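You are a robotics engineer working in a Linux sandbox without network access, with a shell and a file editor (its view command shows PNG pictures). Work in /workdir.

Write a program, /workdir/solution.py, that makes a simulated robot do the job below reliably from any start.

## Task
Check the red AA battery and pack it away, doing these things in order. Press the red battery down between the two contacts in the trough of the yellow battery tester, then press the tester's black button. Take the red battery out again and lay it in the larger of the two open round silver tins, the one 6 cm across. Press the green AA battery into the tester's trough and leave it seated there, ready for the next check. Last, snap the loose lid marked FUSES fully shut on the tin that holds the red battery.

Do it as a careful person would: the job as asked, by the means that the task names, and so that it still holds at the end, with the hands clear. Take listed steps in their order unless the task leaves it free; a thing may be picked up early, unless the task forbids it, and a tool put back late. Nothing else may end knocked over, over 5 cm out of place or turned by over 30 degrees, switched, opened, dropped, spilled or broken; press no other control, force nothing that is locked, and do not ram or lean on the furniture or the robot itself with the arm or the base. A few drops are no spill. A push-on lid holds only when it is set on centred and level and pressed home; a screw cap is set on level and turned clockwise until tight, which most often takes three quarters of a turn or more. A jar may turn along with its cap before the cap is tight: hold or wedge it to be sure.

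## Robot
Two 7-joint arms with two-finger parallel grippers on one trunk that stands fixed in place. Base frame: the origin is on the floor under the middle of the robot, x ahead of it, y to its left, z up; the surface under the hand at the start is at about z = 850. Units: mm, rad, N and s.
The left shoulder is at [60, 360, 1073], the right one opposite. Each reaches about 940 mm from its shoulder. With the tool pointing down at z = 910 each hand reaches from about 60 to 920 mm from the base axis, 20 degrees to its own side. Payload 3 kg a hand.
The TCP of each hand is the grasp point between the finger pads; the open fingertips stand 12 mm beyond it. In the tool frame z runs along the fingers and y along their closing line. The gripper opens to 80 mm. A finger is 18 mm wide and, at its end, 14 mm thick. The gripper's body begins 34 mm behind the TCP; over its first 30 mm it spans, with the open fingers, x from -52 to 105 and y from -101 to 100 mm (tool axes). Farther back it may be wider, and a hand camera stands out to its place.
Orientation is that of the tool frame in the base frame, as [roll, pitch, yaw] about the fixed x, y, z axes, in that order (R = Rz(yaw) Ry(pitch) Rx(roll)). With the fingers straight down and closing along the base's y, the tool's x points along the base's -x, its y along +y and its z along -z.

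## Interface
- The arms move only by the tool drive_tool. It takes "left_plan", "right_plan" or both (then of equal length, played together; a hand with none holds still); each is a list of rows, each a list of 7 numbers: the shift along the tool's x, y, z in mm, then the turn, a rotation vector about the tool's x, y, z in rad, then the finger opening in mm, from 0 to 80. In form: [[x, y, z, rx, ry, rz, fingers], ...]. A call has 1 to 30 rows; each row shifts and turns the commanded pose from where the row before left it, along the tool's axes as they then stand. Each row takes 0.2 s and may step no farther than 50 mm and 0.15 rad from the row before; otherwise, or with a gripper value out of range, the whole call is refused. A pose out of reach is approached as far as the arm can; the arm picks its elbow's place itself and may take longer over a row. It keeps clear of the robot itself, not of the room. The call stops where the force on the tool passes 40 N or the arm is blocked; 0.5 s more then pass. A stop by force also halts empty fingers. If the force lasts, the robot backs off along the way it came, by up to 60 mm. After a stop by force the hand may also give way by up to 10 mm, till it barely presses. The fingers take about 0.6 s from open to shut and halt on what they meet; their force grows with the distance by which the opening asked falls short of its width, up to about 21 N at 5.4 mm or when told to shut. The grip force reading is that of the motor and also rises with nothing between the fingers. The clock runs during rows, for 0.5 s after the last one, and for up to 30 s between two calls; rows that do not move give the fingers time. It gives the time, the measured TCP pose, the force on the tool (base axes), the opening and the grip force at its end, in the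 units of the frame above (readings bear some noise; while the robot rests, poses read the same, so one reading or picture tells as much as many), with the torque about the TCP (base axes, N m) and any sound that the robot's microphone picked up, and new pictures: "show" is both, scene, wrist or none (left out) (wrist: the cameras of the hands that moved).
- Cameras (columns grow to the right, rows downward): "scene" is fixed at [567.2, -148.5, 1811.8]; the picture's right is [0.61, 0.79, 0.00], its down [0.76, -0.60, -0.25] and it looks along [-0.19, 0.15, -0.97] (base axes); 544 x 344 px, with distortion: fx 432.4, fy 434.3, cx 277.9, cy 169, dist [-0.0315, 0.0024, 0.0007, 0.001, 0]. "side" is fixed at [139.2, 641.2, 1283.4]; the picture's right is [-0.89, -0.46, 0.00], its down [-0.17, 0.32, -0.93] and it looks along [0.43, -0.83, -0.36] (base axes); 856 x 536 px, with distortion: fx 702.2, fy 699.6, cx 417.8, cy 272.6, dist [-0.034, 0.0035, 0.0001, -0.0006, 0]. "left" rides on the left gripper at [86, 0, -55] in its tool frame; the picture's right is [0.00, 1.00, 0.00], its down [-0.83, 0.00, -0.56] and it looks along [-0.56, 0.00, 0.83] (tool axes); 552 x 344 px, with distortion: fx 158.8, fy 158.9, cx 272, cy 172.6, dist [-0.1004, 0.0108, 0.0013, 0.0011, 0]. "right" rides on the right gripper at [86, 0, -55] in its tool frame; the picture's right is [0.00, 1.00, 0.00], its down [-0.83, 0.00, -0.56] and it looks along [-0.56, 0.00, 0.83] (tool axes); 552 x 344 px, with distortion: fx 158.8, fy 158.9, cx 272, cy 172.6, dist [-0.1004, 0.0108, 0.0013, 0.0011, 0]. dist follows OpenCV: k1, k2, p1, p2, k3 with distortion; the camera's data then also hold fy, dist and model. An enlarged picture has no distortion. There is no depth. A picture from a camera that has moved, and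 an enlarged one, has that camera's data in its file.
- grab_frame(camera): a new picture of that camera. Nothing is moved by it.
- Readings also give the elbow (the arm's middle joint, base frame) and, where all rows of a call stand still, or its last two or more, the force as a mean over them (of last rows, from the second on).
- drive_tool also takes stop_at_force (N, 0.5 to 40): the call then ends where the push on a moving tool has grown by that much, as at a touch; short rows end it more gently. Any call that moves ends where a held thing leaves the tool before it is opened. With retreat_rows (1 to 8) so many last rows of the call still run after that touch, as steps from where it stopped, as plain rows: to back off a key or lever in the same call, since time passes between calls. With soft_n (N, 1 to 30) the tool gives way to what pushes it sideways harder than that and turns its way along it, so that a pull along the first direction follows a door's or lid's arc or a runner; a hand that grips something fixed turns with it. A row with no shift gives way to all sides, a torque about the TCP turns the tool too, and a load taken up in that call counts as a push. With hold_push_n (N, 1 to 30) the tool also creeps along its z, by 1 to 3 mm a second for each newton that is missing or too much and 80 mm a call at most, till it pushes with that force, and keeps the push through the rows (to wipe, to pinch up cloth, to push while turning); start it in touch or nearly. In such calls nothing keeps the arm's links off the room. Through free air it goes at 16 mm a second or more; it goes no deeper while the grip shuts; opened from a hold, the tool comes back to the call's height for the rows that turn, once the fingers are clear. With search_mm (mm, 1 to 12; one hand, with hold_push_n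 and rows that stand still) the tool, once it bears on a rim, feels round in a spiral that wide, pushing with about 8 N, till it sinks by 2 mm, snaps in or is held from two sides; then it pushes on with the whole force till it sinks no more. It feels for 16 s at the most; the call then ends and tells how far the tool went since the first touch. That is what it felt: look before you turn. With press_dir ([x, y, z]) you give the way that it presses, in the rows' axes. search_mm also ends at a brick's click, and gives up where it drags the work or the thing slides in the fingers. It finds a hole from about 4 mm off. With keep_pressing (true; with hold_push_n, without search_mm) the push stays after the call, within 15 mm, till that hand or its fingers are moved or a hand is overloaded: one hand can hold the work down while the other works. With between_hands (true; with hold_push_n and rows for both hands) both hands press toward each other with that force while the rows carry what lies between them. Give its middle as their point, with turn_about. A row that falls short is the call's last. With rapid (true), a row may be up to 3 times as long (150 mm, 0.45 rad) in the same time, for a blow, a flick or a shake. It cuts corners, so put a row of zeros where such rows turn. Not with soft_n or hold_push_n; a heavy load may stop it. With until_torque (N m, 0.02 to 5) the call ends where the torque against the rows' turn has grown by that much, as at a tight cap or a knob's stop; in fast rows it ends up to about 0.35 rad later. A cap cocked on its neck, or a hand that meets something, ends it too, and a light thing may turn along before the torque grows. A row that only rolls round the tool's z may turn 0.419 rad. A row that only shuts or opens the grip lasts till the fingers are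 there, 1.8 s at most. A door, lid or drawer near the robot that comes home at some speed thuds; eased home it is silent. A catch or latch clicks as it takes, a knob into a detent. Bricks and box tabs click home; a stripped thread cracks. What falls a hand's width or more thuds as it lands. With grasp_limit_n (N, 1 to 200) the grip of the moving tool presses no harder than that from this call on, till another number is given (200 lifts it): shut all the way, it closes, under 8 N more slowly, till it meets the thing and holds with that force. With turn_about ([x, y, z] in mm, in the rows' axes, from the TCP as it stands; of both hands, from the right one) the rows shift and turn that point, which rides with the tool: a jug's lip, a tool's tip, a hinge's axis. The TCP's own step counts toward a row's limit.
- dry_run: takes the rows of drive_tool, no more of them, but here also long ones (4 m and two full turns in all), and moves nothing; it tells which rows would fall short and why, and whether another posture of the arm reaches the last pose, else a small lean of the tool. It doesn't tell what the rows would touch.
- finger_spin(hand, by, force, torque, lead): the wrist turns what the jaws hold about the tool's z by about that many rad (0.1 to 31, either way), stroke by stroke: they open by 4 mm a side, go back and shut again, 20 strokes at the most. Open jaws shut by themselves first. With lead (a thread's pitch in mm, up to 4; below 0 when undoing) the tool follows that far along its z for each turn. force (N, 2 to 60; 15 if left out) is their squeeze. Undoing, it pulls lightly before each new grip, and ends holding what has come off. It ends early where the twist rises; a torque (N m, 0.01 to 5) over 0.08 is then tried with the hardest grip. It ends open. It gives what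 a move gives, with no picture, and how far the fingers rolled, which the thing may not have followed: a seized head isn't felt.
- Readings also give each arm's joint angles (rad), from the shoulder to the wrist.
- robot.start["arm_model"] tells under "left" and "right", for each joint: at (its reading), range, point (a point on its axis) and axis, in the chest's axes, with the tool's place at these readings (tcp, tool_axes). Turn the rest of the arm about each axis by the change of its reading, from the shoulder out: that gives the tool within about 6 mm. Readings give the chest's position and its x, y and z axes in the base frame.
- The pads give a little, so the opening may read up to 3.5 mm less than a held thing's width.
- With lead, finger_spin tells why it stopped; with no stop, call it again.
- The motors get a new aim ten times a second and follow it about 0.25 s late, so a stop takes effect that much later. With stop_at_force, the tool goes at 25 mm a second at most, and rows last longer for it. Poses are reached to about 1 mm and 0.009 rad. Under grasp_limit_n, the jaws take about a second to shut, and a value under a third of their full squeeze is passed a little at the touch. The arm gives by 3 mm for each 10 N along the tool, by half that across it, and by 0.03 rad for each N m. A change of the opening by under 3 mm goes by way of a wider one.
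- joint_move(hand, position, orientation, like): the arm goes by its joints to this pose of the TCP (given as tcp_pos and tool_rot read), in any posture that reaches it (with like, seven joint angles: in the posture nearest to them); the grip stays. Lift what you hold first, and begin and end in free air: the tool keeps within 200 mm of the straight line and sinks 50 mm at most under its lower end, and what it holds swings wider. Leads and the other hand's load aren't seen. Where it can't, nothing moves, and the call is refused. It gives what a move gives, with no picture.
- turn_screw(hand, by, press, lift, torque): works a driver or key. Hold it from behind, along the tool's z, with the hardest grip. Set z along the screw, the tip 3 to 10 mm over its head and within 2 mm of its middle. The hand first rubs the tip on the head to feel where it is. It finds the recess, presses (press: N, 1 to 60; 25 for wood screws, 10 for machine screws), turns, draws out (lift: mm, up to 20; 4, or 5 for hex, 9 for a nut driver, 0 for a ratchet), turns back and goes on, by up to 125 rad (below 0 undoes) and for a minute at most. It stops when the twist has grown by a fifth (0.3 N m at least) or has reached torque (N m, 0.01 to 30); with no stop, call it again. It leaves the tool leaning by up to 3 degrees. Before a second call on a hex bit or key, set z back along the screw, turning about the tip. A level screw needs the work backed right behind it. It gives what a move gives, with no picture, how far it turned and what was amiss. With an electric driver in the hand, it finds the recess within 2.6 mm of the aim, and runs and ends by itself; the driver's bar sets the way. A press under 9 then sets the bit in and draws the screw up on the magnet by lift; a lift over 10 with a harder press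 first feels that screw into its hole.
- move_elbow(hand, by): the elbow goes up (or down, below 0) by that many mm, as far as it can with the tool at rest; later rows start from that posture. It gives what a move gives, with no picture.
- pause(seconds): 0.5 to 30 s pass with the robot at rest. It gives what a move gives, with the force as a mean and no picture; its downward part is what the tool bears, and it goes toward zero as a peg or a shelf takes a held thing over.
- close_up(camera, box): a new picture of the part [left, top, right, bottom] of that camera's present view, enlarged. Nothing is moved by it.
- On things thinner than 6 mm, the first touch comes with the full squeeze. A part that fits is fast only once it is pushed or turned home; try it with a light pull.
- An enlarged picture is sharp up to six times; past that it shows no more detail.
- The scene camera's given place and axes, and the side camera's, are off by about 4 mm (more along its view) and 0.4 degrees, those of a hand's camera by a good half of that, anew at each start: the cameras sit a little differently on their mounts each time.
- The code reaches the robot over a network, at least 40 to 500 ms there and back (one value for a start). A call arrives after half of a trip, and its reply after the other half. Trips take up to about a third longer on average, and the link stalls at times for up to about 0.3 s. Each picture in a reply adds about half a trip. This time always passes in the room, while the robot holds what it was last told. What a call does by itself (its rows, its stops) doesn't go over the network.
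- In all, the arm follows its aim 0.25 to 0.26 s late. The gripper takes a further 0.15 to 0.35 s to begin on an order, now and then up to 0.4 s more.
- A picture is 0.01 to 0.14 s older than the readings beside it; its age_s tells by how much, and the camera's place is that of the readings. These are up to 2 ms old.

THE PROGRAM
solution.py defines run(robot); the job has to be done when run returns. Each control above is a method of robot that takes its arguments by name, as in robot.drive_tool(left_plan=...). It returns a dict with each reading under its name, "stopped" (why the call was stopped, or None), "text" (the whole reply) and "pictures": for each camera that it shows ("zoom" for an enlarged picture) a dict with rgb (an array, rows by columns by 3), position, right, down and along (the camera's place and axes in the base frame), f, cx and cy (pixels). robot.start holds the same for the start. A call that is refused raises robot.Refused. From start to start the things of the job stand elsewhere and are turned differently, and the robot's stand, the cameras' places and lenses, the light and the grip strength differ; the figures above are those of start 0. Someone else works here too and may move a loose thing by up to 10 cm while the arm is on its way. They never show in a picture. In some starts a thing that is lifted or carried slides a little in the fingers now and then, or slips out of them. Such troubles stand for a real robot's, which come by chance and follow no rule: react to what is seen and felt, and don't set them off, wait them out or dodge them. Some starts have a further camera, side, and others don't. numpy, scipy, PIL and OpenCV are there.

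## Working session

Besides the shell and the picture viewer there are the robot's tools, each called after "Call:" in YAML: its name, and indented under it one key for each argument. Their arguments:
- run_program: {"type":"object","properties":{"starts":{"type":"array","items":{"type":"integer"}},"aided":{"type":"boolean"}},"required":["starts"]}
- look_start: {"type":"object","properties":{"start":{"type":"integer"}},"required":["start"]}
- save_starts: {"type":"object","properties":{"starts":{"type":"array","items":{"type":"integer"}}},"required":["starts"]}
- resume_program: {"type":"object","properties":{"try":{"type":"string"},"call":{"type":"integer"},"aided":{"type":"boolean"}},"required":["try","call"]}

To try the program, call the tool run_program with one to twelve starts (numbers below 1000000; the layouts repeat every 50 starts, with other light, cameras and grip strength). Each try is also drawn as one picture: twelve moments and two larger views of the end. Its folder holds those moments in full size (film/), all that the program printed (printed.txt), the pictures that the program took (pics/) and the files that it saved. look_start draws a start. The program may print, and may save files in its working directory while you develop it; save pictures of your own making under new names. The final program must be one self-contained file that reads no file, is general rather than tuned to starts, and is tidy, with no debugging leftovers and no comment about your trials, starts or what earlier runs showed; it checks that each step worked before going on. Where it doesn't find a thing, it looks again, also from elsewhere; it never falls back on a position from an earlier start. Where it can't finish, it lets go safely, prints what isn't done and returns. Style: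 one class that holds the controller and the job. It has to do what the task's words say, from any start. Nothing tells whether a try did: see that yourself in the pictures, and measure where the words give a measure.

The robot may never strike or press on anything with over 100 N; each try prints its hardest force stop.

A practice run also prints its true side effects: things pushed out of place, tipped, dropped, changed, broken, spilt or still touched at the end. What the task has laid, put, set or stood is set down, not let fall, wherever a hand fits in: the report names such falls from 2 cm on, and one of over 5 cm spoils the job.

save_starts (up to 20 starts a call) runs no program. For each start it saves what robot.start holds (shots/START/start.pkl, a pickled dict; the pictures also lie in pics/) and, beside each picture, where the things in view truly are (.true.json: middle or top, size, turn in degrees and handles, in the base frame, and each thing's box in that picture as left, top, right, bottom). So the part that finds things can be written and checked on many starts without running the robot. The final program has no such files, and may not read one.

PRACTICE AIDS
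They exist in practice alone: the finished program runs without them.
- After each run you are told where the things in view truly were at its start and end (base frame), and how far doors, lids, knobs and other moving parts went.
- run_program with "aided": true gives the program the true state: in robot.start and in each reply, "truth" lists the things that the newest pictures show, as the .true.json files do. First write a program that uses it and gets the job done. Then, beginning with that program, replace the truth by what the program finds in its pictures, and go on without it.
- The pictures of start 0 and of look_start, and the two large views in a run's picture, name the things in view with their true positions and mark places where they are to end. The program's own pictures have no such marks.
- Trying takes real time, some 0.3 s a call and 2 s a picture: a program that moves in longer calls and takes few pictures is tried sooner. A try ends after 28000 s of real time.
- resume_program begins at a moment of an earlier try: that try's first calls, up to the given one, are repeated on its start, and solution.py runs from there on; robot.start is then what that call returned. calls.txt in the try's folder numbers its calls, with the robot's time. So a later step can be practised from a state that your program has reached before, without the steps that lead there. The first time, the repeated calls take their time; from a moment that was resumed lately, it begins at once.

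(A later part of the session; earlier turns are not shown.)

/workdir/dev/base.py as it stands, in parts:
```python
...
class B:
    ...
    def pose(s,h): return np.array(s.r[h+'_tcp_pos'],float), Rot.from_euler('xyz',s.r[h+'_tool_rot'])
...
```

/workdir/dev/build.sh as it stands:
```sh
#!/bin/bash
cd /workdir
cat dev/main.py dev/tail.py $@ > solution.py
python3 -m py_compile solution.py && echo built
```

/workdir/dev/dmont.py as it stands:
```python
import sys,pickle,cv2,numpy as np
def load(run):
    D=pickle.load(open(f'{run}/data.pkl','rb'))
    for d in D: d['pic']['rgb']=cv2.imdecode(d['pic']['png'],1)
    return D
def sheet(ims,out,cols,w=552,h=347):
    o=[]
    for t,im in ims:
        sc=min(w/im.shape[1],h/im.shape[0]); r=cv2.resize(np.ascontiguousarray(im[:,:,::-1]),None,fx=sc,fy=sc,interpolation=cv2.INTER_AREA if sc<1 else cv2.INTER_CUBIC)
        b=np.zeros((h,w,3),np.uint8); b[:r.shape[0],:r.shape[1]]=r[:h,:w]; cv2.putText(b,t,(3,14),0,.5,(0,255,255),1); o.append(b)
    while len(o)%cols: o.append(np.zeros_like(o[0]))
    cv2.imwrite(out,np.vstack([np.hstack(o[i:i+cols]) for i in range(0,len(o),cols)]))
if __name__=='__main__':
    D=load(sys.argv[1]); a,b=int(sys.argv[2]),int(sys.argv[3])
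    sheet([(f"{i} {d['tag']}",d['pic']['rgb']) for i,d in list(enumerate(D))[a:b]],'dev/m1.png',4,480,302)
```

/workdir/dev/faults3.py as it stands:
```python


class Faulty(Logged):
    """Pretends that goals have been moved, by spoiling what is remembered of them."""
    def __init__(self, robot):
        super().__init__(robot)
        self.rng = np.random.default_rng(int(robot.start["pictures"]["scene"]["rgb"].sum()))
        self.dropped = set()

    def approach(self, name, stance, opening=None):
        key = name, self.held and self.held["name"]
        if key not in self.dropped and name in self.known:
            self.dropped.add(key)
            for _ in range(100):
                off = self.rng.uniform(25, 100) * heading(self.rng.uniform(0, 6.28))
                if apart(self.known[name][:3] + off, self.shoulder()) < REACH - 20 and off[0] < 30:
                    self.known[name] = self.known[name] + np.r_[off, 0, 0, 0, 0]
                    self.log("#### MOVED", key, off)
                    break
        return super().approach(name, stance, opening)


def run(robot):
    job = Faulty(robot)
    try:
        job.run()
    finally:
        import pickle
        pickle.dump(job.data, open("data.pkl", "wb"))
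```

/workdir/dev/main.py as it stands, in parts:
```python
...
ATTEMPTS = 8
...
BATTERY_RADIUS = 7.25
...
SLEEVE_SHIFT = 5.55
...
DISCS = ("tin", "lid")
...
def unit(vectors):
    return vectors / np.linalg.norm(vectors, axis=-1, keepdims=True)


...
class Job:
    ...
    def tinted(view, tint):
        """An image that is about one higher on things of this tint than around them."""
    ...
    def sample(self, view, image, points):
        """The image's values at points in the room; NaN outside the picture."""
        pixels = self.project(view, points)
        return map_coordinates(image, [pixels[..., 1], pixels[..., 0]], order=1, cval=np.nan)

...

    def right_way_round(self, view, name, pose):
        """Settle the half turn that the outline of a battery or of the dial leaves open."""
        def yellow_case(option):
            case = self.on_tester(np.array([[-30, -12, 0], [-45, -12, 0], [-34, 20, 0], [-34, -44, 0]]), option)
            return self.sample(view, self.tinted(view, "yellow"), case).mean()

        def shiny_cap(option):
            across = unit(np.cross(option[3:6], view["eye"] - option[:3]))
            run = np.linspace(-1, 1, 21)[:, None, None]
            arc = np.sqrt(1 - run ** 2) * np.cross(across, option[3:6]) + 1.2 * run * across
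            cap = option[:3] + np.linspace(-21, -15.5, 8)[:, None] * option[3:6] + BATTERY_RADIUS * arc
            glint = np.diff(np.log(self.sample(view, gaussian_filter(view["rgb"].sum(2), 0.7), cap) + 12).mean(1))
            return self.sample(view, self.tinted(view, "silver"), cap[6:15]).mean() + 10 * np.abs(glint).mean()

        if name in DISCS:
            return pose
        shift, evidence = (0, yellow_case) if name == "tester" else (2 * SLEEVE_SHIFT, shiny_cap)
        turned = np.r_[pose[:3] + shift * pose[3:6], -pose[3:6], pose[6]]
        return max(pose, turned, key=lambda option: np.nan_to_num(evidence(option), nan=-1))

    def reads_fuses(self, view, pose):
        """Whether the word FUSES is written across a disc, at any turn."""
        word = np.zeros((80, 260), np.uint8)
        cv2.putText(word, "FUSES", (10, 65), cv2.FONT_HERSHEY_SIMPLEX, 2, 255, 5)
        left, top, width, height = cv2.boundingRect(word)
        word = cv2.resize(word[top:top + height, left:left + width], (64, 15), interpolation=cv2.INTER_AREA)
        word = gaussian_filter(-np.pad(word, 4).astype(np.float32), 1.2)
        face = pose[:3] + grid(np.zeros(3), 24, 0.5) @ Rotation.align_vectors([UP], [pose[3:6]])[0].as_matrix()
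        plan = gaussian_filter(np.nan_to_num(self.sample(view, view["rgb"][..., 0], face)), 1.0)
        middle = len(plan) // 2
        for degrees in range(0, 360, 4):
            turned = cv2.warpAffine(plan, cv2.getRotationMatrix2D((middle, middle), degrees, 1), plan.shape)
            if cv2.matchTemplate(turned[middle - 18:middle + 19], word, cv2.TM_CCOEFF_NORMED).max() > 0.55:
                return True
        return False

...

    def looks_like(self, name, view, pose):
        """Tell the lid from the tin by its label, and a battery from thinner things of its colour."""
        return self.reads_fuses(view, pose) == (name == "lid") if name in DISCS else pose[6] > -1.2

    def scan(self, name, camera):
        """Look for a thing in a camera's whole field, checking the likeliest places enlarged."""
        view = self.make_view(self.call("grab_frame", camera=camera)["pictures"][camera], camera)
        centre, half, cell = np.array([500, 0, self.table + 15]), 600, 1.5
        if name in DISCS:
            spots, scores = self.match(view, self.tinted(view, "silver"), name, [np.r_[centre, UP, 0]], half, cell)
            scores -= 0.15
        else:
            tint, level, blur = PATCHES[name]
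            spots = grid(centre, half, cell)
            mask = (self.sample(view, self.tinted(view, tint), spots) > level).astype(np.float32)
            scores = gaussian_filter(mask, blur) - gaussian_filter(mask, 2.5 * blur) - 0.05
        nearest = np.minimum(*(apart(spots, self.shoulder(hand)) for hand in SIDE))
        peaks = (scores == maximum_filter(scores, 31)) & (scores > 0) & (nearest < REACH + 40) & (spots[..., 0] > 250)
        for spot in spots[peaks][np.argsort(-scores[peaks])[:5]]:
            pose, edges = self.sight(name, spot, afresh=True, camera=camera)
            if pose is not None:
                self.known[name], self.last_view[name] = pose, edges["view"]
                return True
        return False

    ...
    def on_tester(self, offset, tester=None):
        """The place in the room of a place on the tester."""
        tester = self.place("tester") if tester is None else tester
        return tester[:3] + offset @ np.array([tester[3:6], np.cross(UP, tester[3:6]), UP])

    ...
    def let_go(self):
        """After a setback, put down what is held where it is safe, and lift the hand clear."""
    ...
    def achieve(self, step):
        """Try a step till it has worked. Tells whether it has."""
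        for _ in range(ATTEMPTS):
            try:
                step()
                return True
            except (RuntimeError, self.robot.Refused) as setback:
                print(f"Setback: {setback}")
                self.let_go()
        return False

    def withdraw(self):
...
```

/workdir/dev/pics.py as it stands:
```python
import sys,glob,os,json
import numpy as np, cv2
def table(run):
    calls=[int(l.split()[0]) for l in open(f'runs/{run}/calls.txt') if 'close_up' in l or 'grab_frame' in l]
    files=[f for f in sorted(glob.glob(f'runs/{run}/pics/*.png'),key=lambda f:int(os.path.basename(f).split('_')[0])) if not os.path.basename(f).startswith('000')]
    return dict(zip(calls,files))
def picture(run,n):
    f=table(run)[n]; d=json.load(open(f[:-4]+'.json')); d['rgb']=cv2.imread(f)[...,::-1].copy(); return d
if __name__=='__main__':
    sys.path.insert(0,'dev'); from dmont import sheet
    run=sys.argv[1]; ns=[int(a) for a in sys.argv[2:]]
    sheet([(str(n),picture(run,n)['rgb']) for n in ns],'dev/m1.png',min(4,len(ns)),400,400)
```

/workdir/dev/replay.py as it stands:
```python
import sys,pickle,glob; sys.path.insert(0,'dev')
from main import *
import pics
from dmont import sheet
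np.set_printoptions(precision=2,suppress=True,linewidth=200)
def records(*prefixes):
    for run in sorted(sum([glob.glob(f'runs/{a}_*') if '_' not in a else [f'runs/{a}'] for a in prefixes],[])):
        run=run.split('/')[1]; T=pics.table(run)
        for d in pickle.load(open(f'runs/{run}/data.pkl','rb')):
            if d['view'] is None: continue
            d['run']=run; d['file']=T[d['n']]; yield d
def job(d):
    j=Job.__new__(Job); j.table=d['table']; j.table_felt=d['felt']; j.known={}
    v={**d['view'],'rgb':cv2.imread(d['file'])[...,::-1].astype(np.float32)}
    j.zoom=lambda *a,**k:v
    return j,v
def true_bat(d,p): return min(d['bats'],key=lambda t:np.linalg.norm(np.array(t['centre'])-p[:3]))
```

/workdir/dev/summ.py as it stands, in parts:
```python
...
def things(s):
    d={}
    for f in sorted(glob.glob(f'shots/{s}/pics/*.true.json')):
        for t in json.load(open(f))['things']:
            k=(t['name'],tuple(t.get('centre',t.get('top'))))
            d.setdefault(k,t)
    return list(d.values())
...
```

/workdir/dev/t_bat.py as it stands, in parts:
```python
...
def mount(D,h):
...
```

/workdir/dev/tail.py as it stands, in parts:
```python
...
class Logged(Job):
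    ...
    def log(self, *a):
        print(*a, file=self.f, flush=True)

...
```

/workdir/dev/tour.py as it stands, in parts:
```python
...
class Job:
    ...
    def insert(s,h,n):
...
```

```bash
cd /workdir; cp dev/main.py dev/main_v3.py; python3 - <<'E'
s=open('dev/main.py').read()
old=s[s.index('    def right_way_round('):s.index('    def reads_fuses(')]
new='''    def yellow_case(self, view, dial):
        """The share of the tester's top, between its dial and its trough, that shows yellow."""
        spots = np.array([(along, aside, 0) for along in (-32, -38, -44) for aside in range(-44, 21, 8)])
        return np.mean(self.sample(view, self.tinted(view, "yellow"), self.on_tester(spots, dial)) > 0.35)

    def shiny_cap(self, view, battery):
        """How much the end of a battery where its cap should be looks like bare metal."""
        centre, direction = battery[:3], battery[3:6]
        across = unit(np.cross(direction, view["eye"] - centre))
        run = np.linspace(-1, 1, 21)[:, None, None]
        arc = np.sqrt(1 - run ** 2) * np.cross(across, direction) + 1.2 * run * across
        cap = centre + np.linspace(-21, -15.5, 8)[:, None] * direction + BATTERY_RADIUS * arc
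        brightness = np.log(self.sample(view, gaussian_filter(view["rgb"].sum(2), 0.7), cap) + 12).mean(1)
        silver = self.sample(view, self.tinted(view, "silver"), cap[6:15]).mean()
        return np.nan_to_num(silver + 10 * np.abs(np.diff(brightness)).mean(), nan=-1)

    def right_way_round(self, view, name, pose):
        """Settle the half turn that the outline of a battery or of the dial leaves open."""
        if name in DISCS:
            return pose
        shift, evidence = (0, self.yellow_case) if name == "tester" else (2 * SLEEVE_SHIFT, self.shiny_cap)
        turned = np.r_[pose[:3] + shift * pose[3:6], -pose[3:6], pose[6]]
        return max(pose, turned, key=lambda option: evidence(view, option))

'''
s=s.replace(old,new)
old=s[s.index('    def looks_like('):s.index('    def scan(')]
new='''    def looks_like(self, name, view, pose):
        """Tell the dial by its case, the lid from the tin by its label, and a battery from thinner things."""
        if name == "tester":
            return self.yellow_case(view, pose) > 0.15
        return self.reads_fuses(view, pose) == (name == "lid") if name in DISCS else pose[6] > -1.2

'''
s=s.replace(old,new)
old='''        for _ in range(ATTEMPTS):
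            try:
                step()
                return True
            except (RuntimeError, self.robot.Refused) as setback:
                print(f"Setback: {setback}")
                self.let_go()
        return False
'''
new='''        for attempt in range(ATTEMPTS):
            if attempt == ATTEMPTS // 2:
                # What has been measured so far may be at fault, so it is all measured again.
                self.known.clear()
                self.mount.clear()
            try:
                step()
                return True
            except (RuntimeError, self.robot.Refused) as setback:
                print(f"Setback: {setback}")
                self.let_go()
        return False
'''
assert old in s
s=s.replace(old,new)
open('dev/main.py','w').write(s)
E
cat > dev/t_dir.py <<'E'
from replay import *
rows=[]
for d in records('024','025','026'):
    if d['name']!='tester' or d['pose'] is None: continue
    j,v=job(d); p=d['pose'].copy(); p[3:6]*=np.sign(p[3]); q=p.copy(); q[3:6]*=-1
    rows.append((round(float(j.yellow_case(v,p)),2),round(float(j.yellow_case(v,q)),2),d['run'],d['n'],d['afresh']))
print(sorted(rows)[:6]); print(sorted(rows,key=lambda r:-r[1])[:6])
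E
python3 dev/t_dir.py; dev/build.sh dev/faults3.py
```

```text
[(0.11, 0.0, '026_start25', 51, True), (0.26, 0.0, '026_start67', 121, True), (0.59, 0.0, '026_start21', 113, False), (0.59, 0.0, '026_start54', 38, True), (0.59, 0.0, '026_start54', 40, False), (0.63, 0.0, '026_start28', 125, False)]
[(1.0, 0.0, '024_start12', 2, True), (1.0, 0.0, '024_start12', 18, True), (0.96, 0.0, '024_start12', 20, False), (1.0, 0.0, '024_start12', 22, False), (1.0, 0.0, '024_start12', 24, False), (1.0, 0.0, '024_start12', 167, True)]
built
```

Call:
run_program:
  starts: [25,75,109]
  aided: true

```text
start 25: the program ran to its end; ended at 245 s after 188 calls; force stops 0; side effects: none; picture: runs/027_start25/film.png
truly, at the start (base frame, mm): aa battery middle [622.0, 330.0, 857.0], turned -43.0 degrees; cell tester trough top [611.0, 120.0, 862.0], turned -90.0 degrees; cell tester test button middle [665.0, 89.0, 876.0], slid to -0.0 (shut 0.0, open 5.0); fuse tin middle [490.0, -207.0, 862.0], turned 60.0 degrees; aa battery middle [559.0, 51.0, 857.0], turned 7.0 degrees; cell tester middle [644.0, 120.0, 862.0], turned -90.0 degrees; cell tester plunger contact middle [611.0, 88.0, 869.0], slid to 0.0 (shut 0.0, open 7.0); fuse tin lid middle [590.0, -160.0, 856.0], turned -90.0 degrees; aa battery middle [737.0, 400.0, 857.0], turned -82.0 degrees; kitchen scale tare button middle [764.0, 45.0, 869.0], slid to -0.0 (shut 0.0, open 2.0); kitchen scale middle [850.0, 100.0, 859.0], turned -90.0 degrees; pick-up magnet middle [740.0, -30.0, 872.0], turned -90.0 degrees; steel parts dish middle [925.0, 285.0, 871.0], turned -90.0 degrees; screw tin lid middle [880.0, 425.0, 867.0], turned -90.0 degrees; screw tin middle [880.0, 425.0, 861.0],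 turned -90.0 degrees; silver disc tin middle [837.0, -378.0, 871.0], turned -90.0 degrees
truly, at the end (base frame, mm): aa battery middle [494.0, -212.0, 861.0], turned -91.0 degrees; cell tester trough top [612.0, 120.0, 862.0], turned -91.0 degrees; cell tester test button middle [665.0, 88.0, 876.0], slid to -0.0 (shut 0.0, open 5.0); fuse tin middle [495.0, -212.0, 862.0], turned 59.0 degrees; aa battery middle [611.0, 119.0, 869.0], turned -91.0 degrees; fuse tin lid middle [494.0, -212.0, 871.0], turned -98.0 degrees; paint brush middle [580.0, 800.0, 788.0], turned -86.0 degrees; aa battery middle [737.0, 400.0, 857.0], turned -82.0 degrees
truly, parts that move: cell tester test button slides from 0 (shut) to 5 (open) mm: -0 at the start, -0 to 5 on the way, -0 at the end; cell tester plunger contact slides from 0 (shut) to 7 (open) mm: 0 at the start, 0 to 5.2 on the way, 0 at the end; kitchen scale tare button slides from 0 (shut) to 2 (open) mm: -0 at the start, -0 to -0 on the way, -0 at the end; cell tester spring contact slides from 0 (shut) to 1 (open) mm: -0 at the start, -0 to 0.2 on the way, -0 at the end; top right parts cabinet drawer slides from 0 (shut) to 125 (open) mm: 0 at the start, 0 to 0 on the way, 0 at the end; small binder clip jaw turns from 0 (shut) to 38 (open) degrees: -0 at the start, -0 to -0 on the way, -0 at the end
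Done: seat the red battery in the tester and press the button
Done: lay the red battery in the large tin
Done: seat the green battery in the tester
Done: snap the lid shut on the tin
Done: confirm that the green battery is still seated

start 75: the program ran to its end; ended at 245 s after 195 calls; force stops 0; side effects: none; picture: runs/027_start75/film.png
truly, at the start (base frame, mm): aa battery middle [622.0, 330.0, 857.0], turned -43.0 degrees; cell tester trough top [611.0, 120.0, 862.0], turned -90.0 degrees; cell tester test button middle [665.0, 89.0, 876.0], slid to -0.0 (shut 0.0, open 5.0); fuse tin middle [490.0, -207.0, 862.0], turned 60.0 degrees; aa battery middle [559.0, 51.0, 857.0], turned 7.0 degrees; fuse tin lid middle [590.0, -160.0, 856.0], turned -90.0 degrees; cell tester middle [644.0, 120.0, 862.0], turned -90.0 degrees; cell tester plunger contact middle [611.0, 88.0, 869.0], slid to 0.0 (shut 0.0, open 7.0); kitchen scale tare button middle [764.0, 45.0, 869.0], slid to -0.0 (shut 0.0, open 2.0); silver disc tin middle [837.0, -378.0, 871.0], turned -90.0 degrees; kitchen scale middle [850.0, 100.0, 859.0], turned -90.0 degrees; pick-up magnet middle [740.0, -30.0, 872.0], turned -90.0 degrees; aa battery middle [737.0, 400.0, 857.0], turned -82.0 degrees; glass bowl middle [799.0, -584.0, 890.0], turned -90.0 degrees; steel parts dish middle [925.0, 285.0, 871.0], turned -90.0 degrees
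truly, at the end (base frame, mm): aa battery middle [491.0, -213.0, 861.0], turned -93.0 degrees; cell tester trough top [612.0, 121.0, 862.0], turned -91.0 degrees; cell tester test button middle [666.0, 89.0, 876.0], slid to -0.0 (shut 0.0, open 5.0); fuse tin middle [495.0, -213.0, 862.0], turned 59.0 degrees; aa battery middle [613.0, 120.0, 869.0], turned -91.0 degrees; fuse tin lid middle [495.0, -213.0, 870.0], turned -101.0 degrees; paint brush middle [580.0, 800.0, 788.0], turned -86.0 degrees; aa battery middle [737.0, 400.0, 857.0], turned -82.0 degrees
truly, parts that move: cell tester test button slides from 0 (shut) to 5 (open) mm: -0 at the start, -0 to 5 on the way, -0 at the end; cell tester plunger contact slides from 0 (shut) to 7 (open) mm: 0 at the start, 0 to 5.2 on the way, 0 at the end; kitchen scale tare button slides from 0 (shut) to 2 (open) mm: -0 at the start, -0 to -0 on the way, -0 at the end; cell tester spring contact slides from 0 (shut) to 1 (open) mm: -0 at the start, -0 to 0.2 on the way, -0 at the end; top right parts cabinet drawer slides from 0 (shut) to 125 (open) mm: 0 at the start, 0 to 0 on the way, 0 at the end; middle right parts cabinet drawer slides from 0 (shut) to 125 (open) mm: 0 at the start, 0 to 0 on the way, 0 at the end; bottom right parts cabinet drawer slides from 0 (shut) to 125 (open) mm: 0 at the start, 0 to 0 on the way, 0 at the end
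Setback: red: it has been moved
Done: seat the red battery in the tester and press the button
Done: lay the red battery in the large tin
Done: seat the green battery in the tester
Done: snap the lid shut on the tin
Done: confirm that the green battery is still seated

start 109: the program ran to its end; ended at 266 s after 204 calls; force stops 0; side effects: none; picture: runs/027_start109/film.png
truly, at the start (base frame, mm): aa battery middle [584.0, 194.0, 857.0], turned -164.0 degrees; cell tester trough top [611.0, 20.0, 862.0], turned -90.0 degrees; cell tester test button middle [665.0, -11.0, 876.0], slid to -0.0 (shut 0.0, open 5.0); fuse tin middle [697.0, -308.0, 862.0], turned -36.0 degrees; aa battery middle [558.0, -61.0, 857.0], turned 65.0 degrees; cell tester middle [644.0, 20.0, 862.0], turned -90.0 degrees; cell tester plunger contact middle [611.0, -12.0, 869.0], slid to 0.0 (shut 0.0, open 7.0); fuse tin lid middle [590.0, -260.0, 856.0], turned -90.0 degrees; kitchen scale tare button middle [764.0, -55.0, 869.0], slid to -0.0 (shut 0.0, open 2.0); aa battery middle [737.0, 300.0, 857.0], turned -82.0 degrees; pick-up magnet middle [740.0, -130.0, 872.0], turned -90.0 degrees; kitchen scale middle [850.0, 0.0, 859.0], turned -90.0 degrees; steel parts dish middle [925.0, 185.0, 871.0], turned -90.0 degrees
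truly, at the end (base frame, mm): aa battery middle [704.0, -305.0, 861.0], turned 90.0 degrees; cell tester trough top [611.0, 21.0, 862.0], turned -90.0 degrees; cell tester test button middle [664.0, -10.0, 876.0], slid to -0.0 (shut 0.0, open 5.0); fuse tin middle [705.0, -305.0, 862.0], turned -36.0 degrees; aa battery middle [613.0, 22.0, 869.0], turned 90.0 degrees; paint brush middle [580.0, 700.0, 788.0], turned -86.0 degrees
truly, parts that move: cell tester test button slides from 0 (shut) to 5 (open) mm: -0 at the start, -0 to 5 on the way, -0 at the end; cell tester plunger contact slides from 0 (shut) to 7 (open) mm: 0 at the start, 0 to 5.2 on the way, 0 at the end; kitchen scale tare button slides from 0 (shut) to 2 (open) mm: -0 at the start, -0 to -0 on the way, -0 at the end; cell tester spring contact slides from 0 (shut) to 1 (open) mm: -0 at the start, -0 to 0.2 on the way, -0 at the end; blue binder clip jaw turns from 0 (shut) to 38 (open) degrees: -0 at the start, -0 to -0 on the way, -0 at the end; blue binder clip lever turns from 0 (shut) to 160 (open) degrees: -0 at the start, -0 to -0 on the way, -0 at the end; blue binder clip lever turns from 0 (shut) to 160 (open) degrees: -0 at the start, -0 to -0 on the way, -0 at the end; blue binder clip lever turns from 0 (shut) to 160 (open) degrees: -0 at the start, -0 to -0 on the way, -0 at the end
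Setback: red: it has been moved
Done: seat the red battery in the tester and press the button
Done: lay the red battery in the large tin
Done: seat the green battery in the tester
Done: snap the lid shut on the tin
Done: confirm that the green battery is still seated
```

```bash
cd /workdir; grep -n "sight.*tester" runs/027_start109/log.txt | head -8; python3 - <<'E'
import sys; sys.path.insert(0,'dev')
import pics,cv2,numpy as np
from dmont import sheet
import re
ns=[int(l.split()[0]) for l in open('runs/027_start109/log.txt') if 'sight' in l and ' tester ' in l and 'NONE' not in l]
print(ns)
sheet([(str(n),pics.picture('027_start109',n)['rgb']) for n in ns[:6]],'dev/m1.png',3,600,400)
E
```

```text
1:  2    sight survey>scan tester afresh left [661.32  33.11 876.66   1.     0.     0.     0.07] 1.0 dT [-3.67  1.05 14.66]
15: 18    sight test_red>seat>locate>choose_hand>calibrate tester afresh  [661.36  32.77 876.43   1.     0.     0.     0.12] 1.0 dT [-3.61  0.64 14.43]
17: 20    sight test_red>seat>locate>choose_hand>calibrate tester   [663.54  34.81 875.85   1.     0.     0.     0.11] 1.0 dT [-1.43  2.65 13.85]
19: 22    sight test_red>seat>locate>choose_hand>calibrate tester   [666.03  34.88 875.84   1.    -0.     0.     0.06] 1.0 dT [ 1.03  2.9  13.84]
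21: 24    sight test_red>seat>locate>choose_hand>calibrate tester   [667.89  31.87 876.52   1.     0.     0.     0.09] 1.0 dT [ 2.93 -0.31 14.52]
53: 48    sight test_red>seat>approach>refresh tester   NONE at [625.45  45.17 874.8 ] 0.24 
54: 50    sight test_red>seat>approach>place>scan tester afresh left [665.89  31.67 874.8    1.     0.     0.     0.24] 1.0 dT [ 0.9  -0.36 12.8 ]
57: 52    sight test_red>seat>approach>refresh tester   [665.5   31.55 874.8    1.     0.     0.     0.18] 1.0 dT [ 0.52 -0.52 12.8 ]
[2, 18, 20, 22, 24, 50, 52, 63, 65, 73, 81, 83, 85, 87, 92, 146, 150, 152, 161, 203]
```

View /workdir/dev/m1.png

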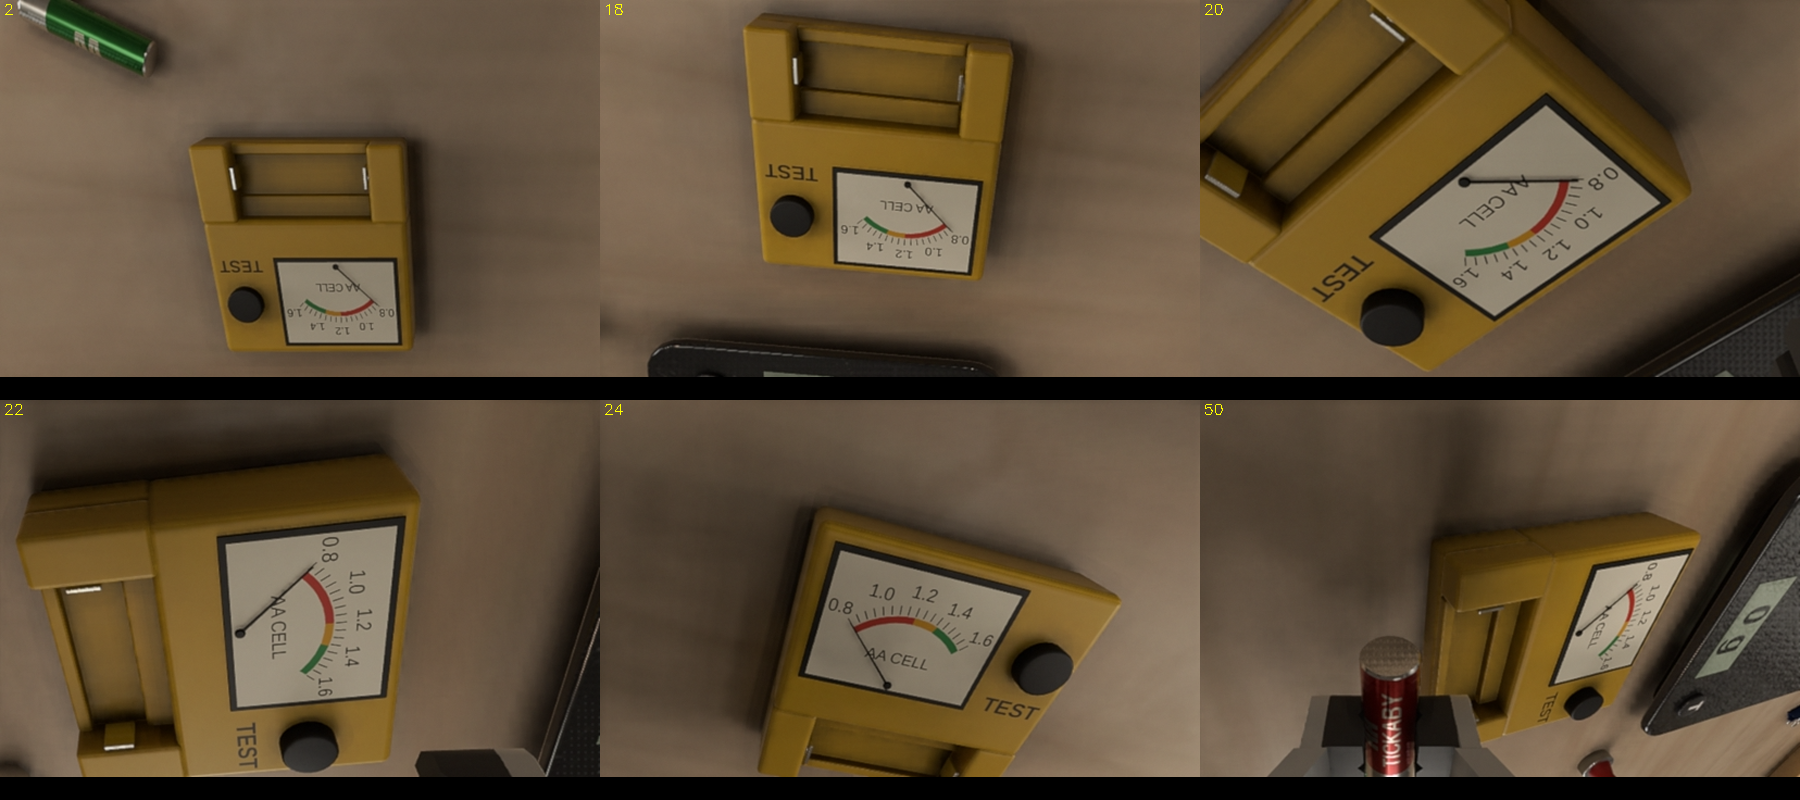

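```bash
cd /workdir; dev/build.sh; ls runs | sed 's/.*start//' | awk '{c[$1%50]++} END{for(i=0;i<30;i++) printf "%d:%d ", i, c[i]}'; echo; ls runs | awk -F_ '$1>=17' | tr '\n' ' '; df -h . | tail -1
```

```text
built
0:11 1:4 2:2 3:3 4:4 5:2 6:2 7:2 8:2 9:4 10:5 11:1 12:3 13:1 14:1 15:3 16:1 17:2 18:2 19:2 20:1 21:4 22:4 23:1 24:3 25:4 26:3 27:3 28:2 29:1 
017_start0 017_start1 017_start15 017_start27 017_start4 017_start6 018_start2 018_start22 018_start23 018_start29 018_start3 018_start55 018_start57 018_start58 018_start59 018_start60 019_start11 019_start12 019_start13 019_start14 019_start22 019_start60 020_start15 020_start22 020_start27 020_start3 020_start4 020_start5 020_start59 020_start60 021_start10 021_start16 021_start17 021_start18 021_start19 021_start7 021_start8 021_start9 022_start10 022_start18 022_start19 022_start20 022_start21 022_start24 022_start25 022_start26 023_start21 024_start12 024_start21 024_start24 024_start26 025_start12 025_start24 025_start26 025_start28 026_start21 026_start25 026_start28 026_start54 026_start67 027_start109 027_start25 027_start75 /dev/vda        252G  2.2G   79G   3% /
```

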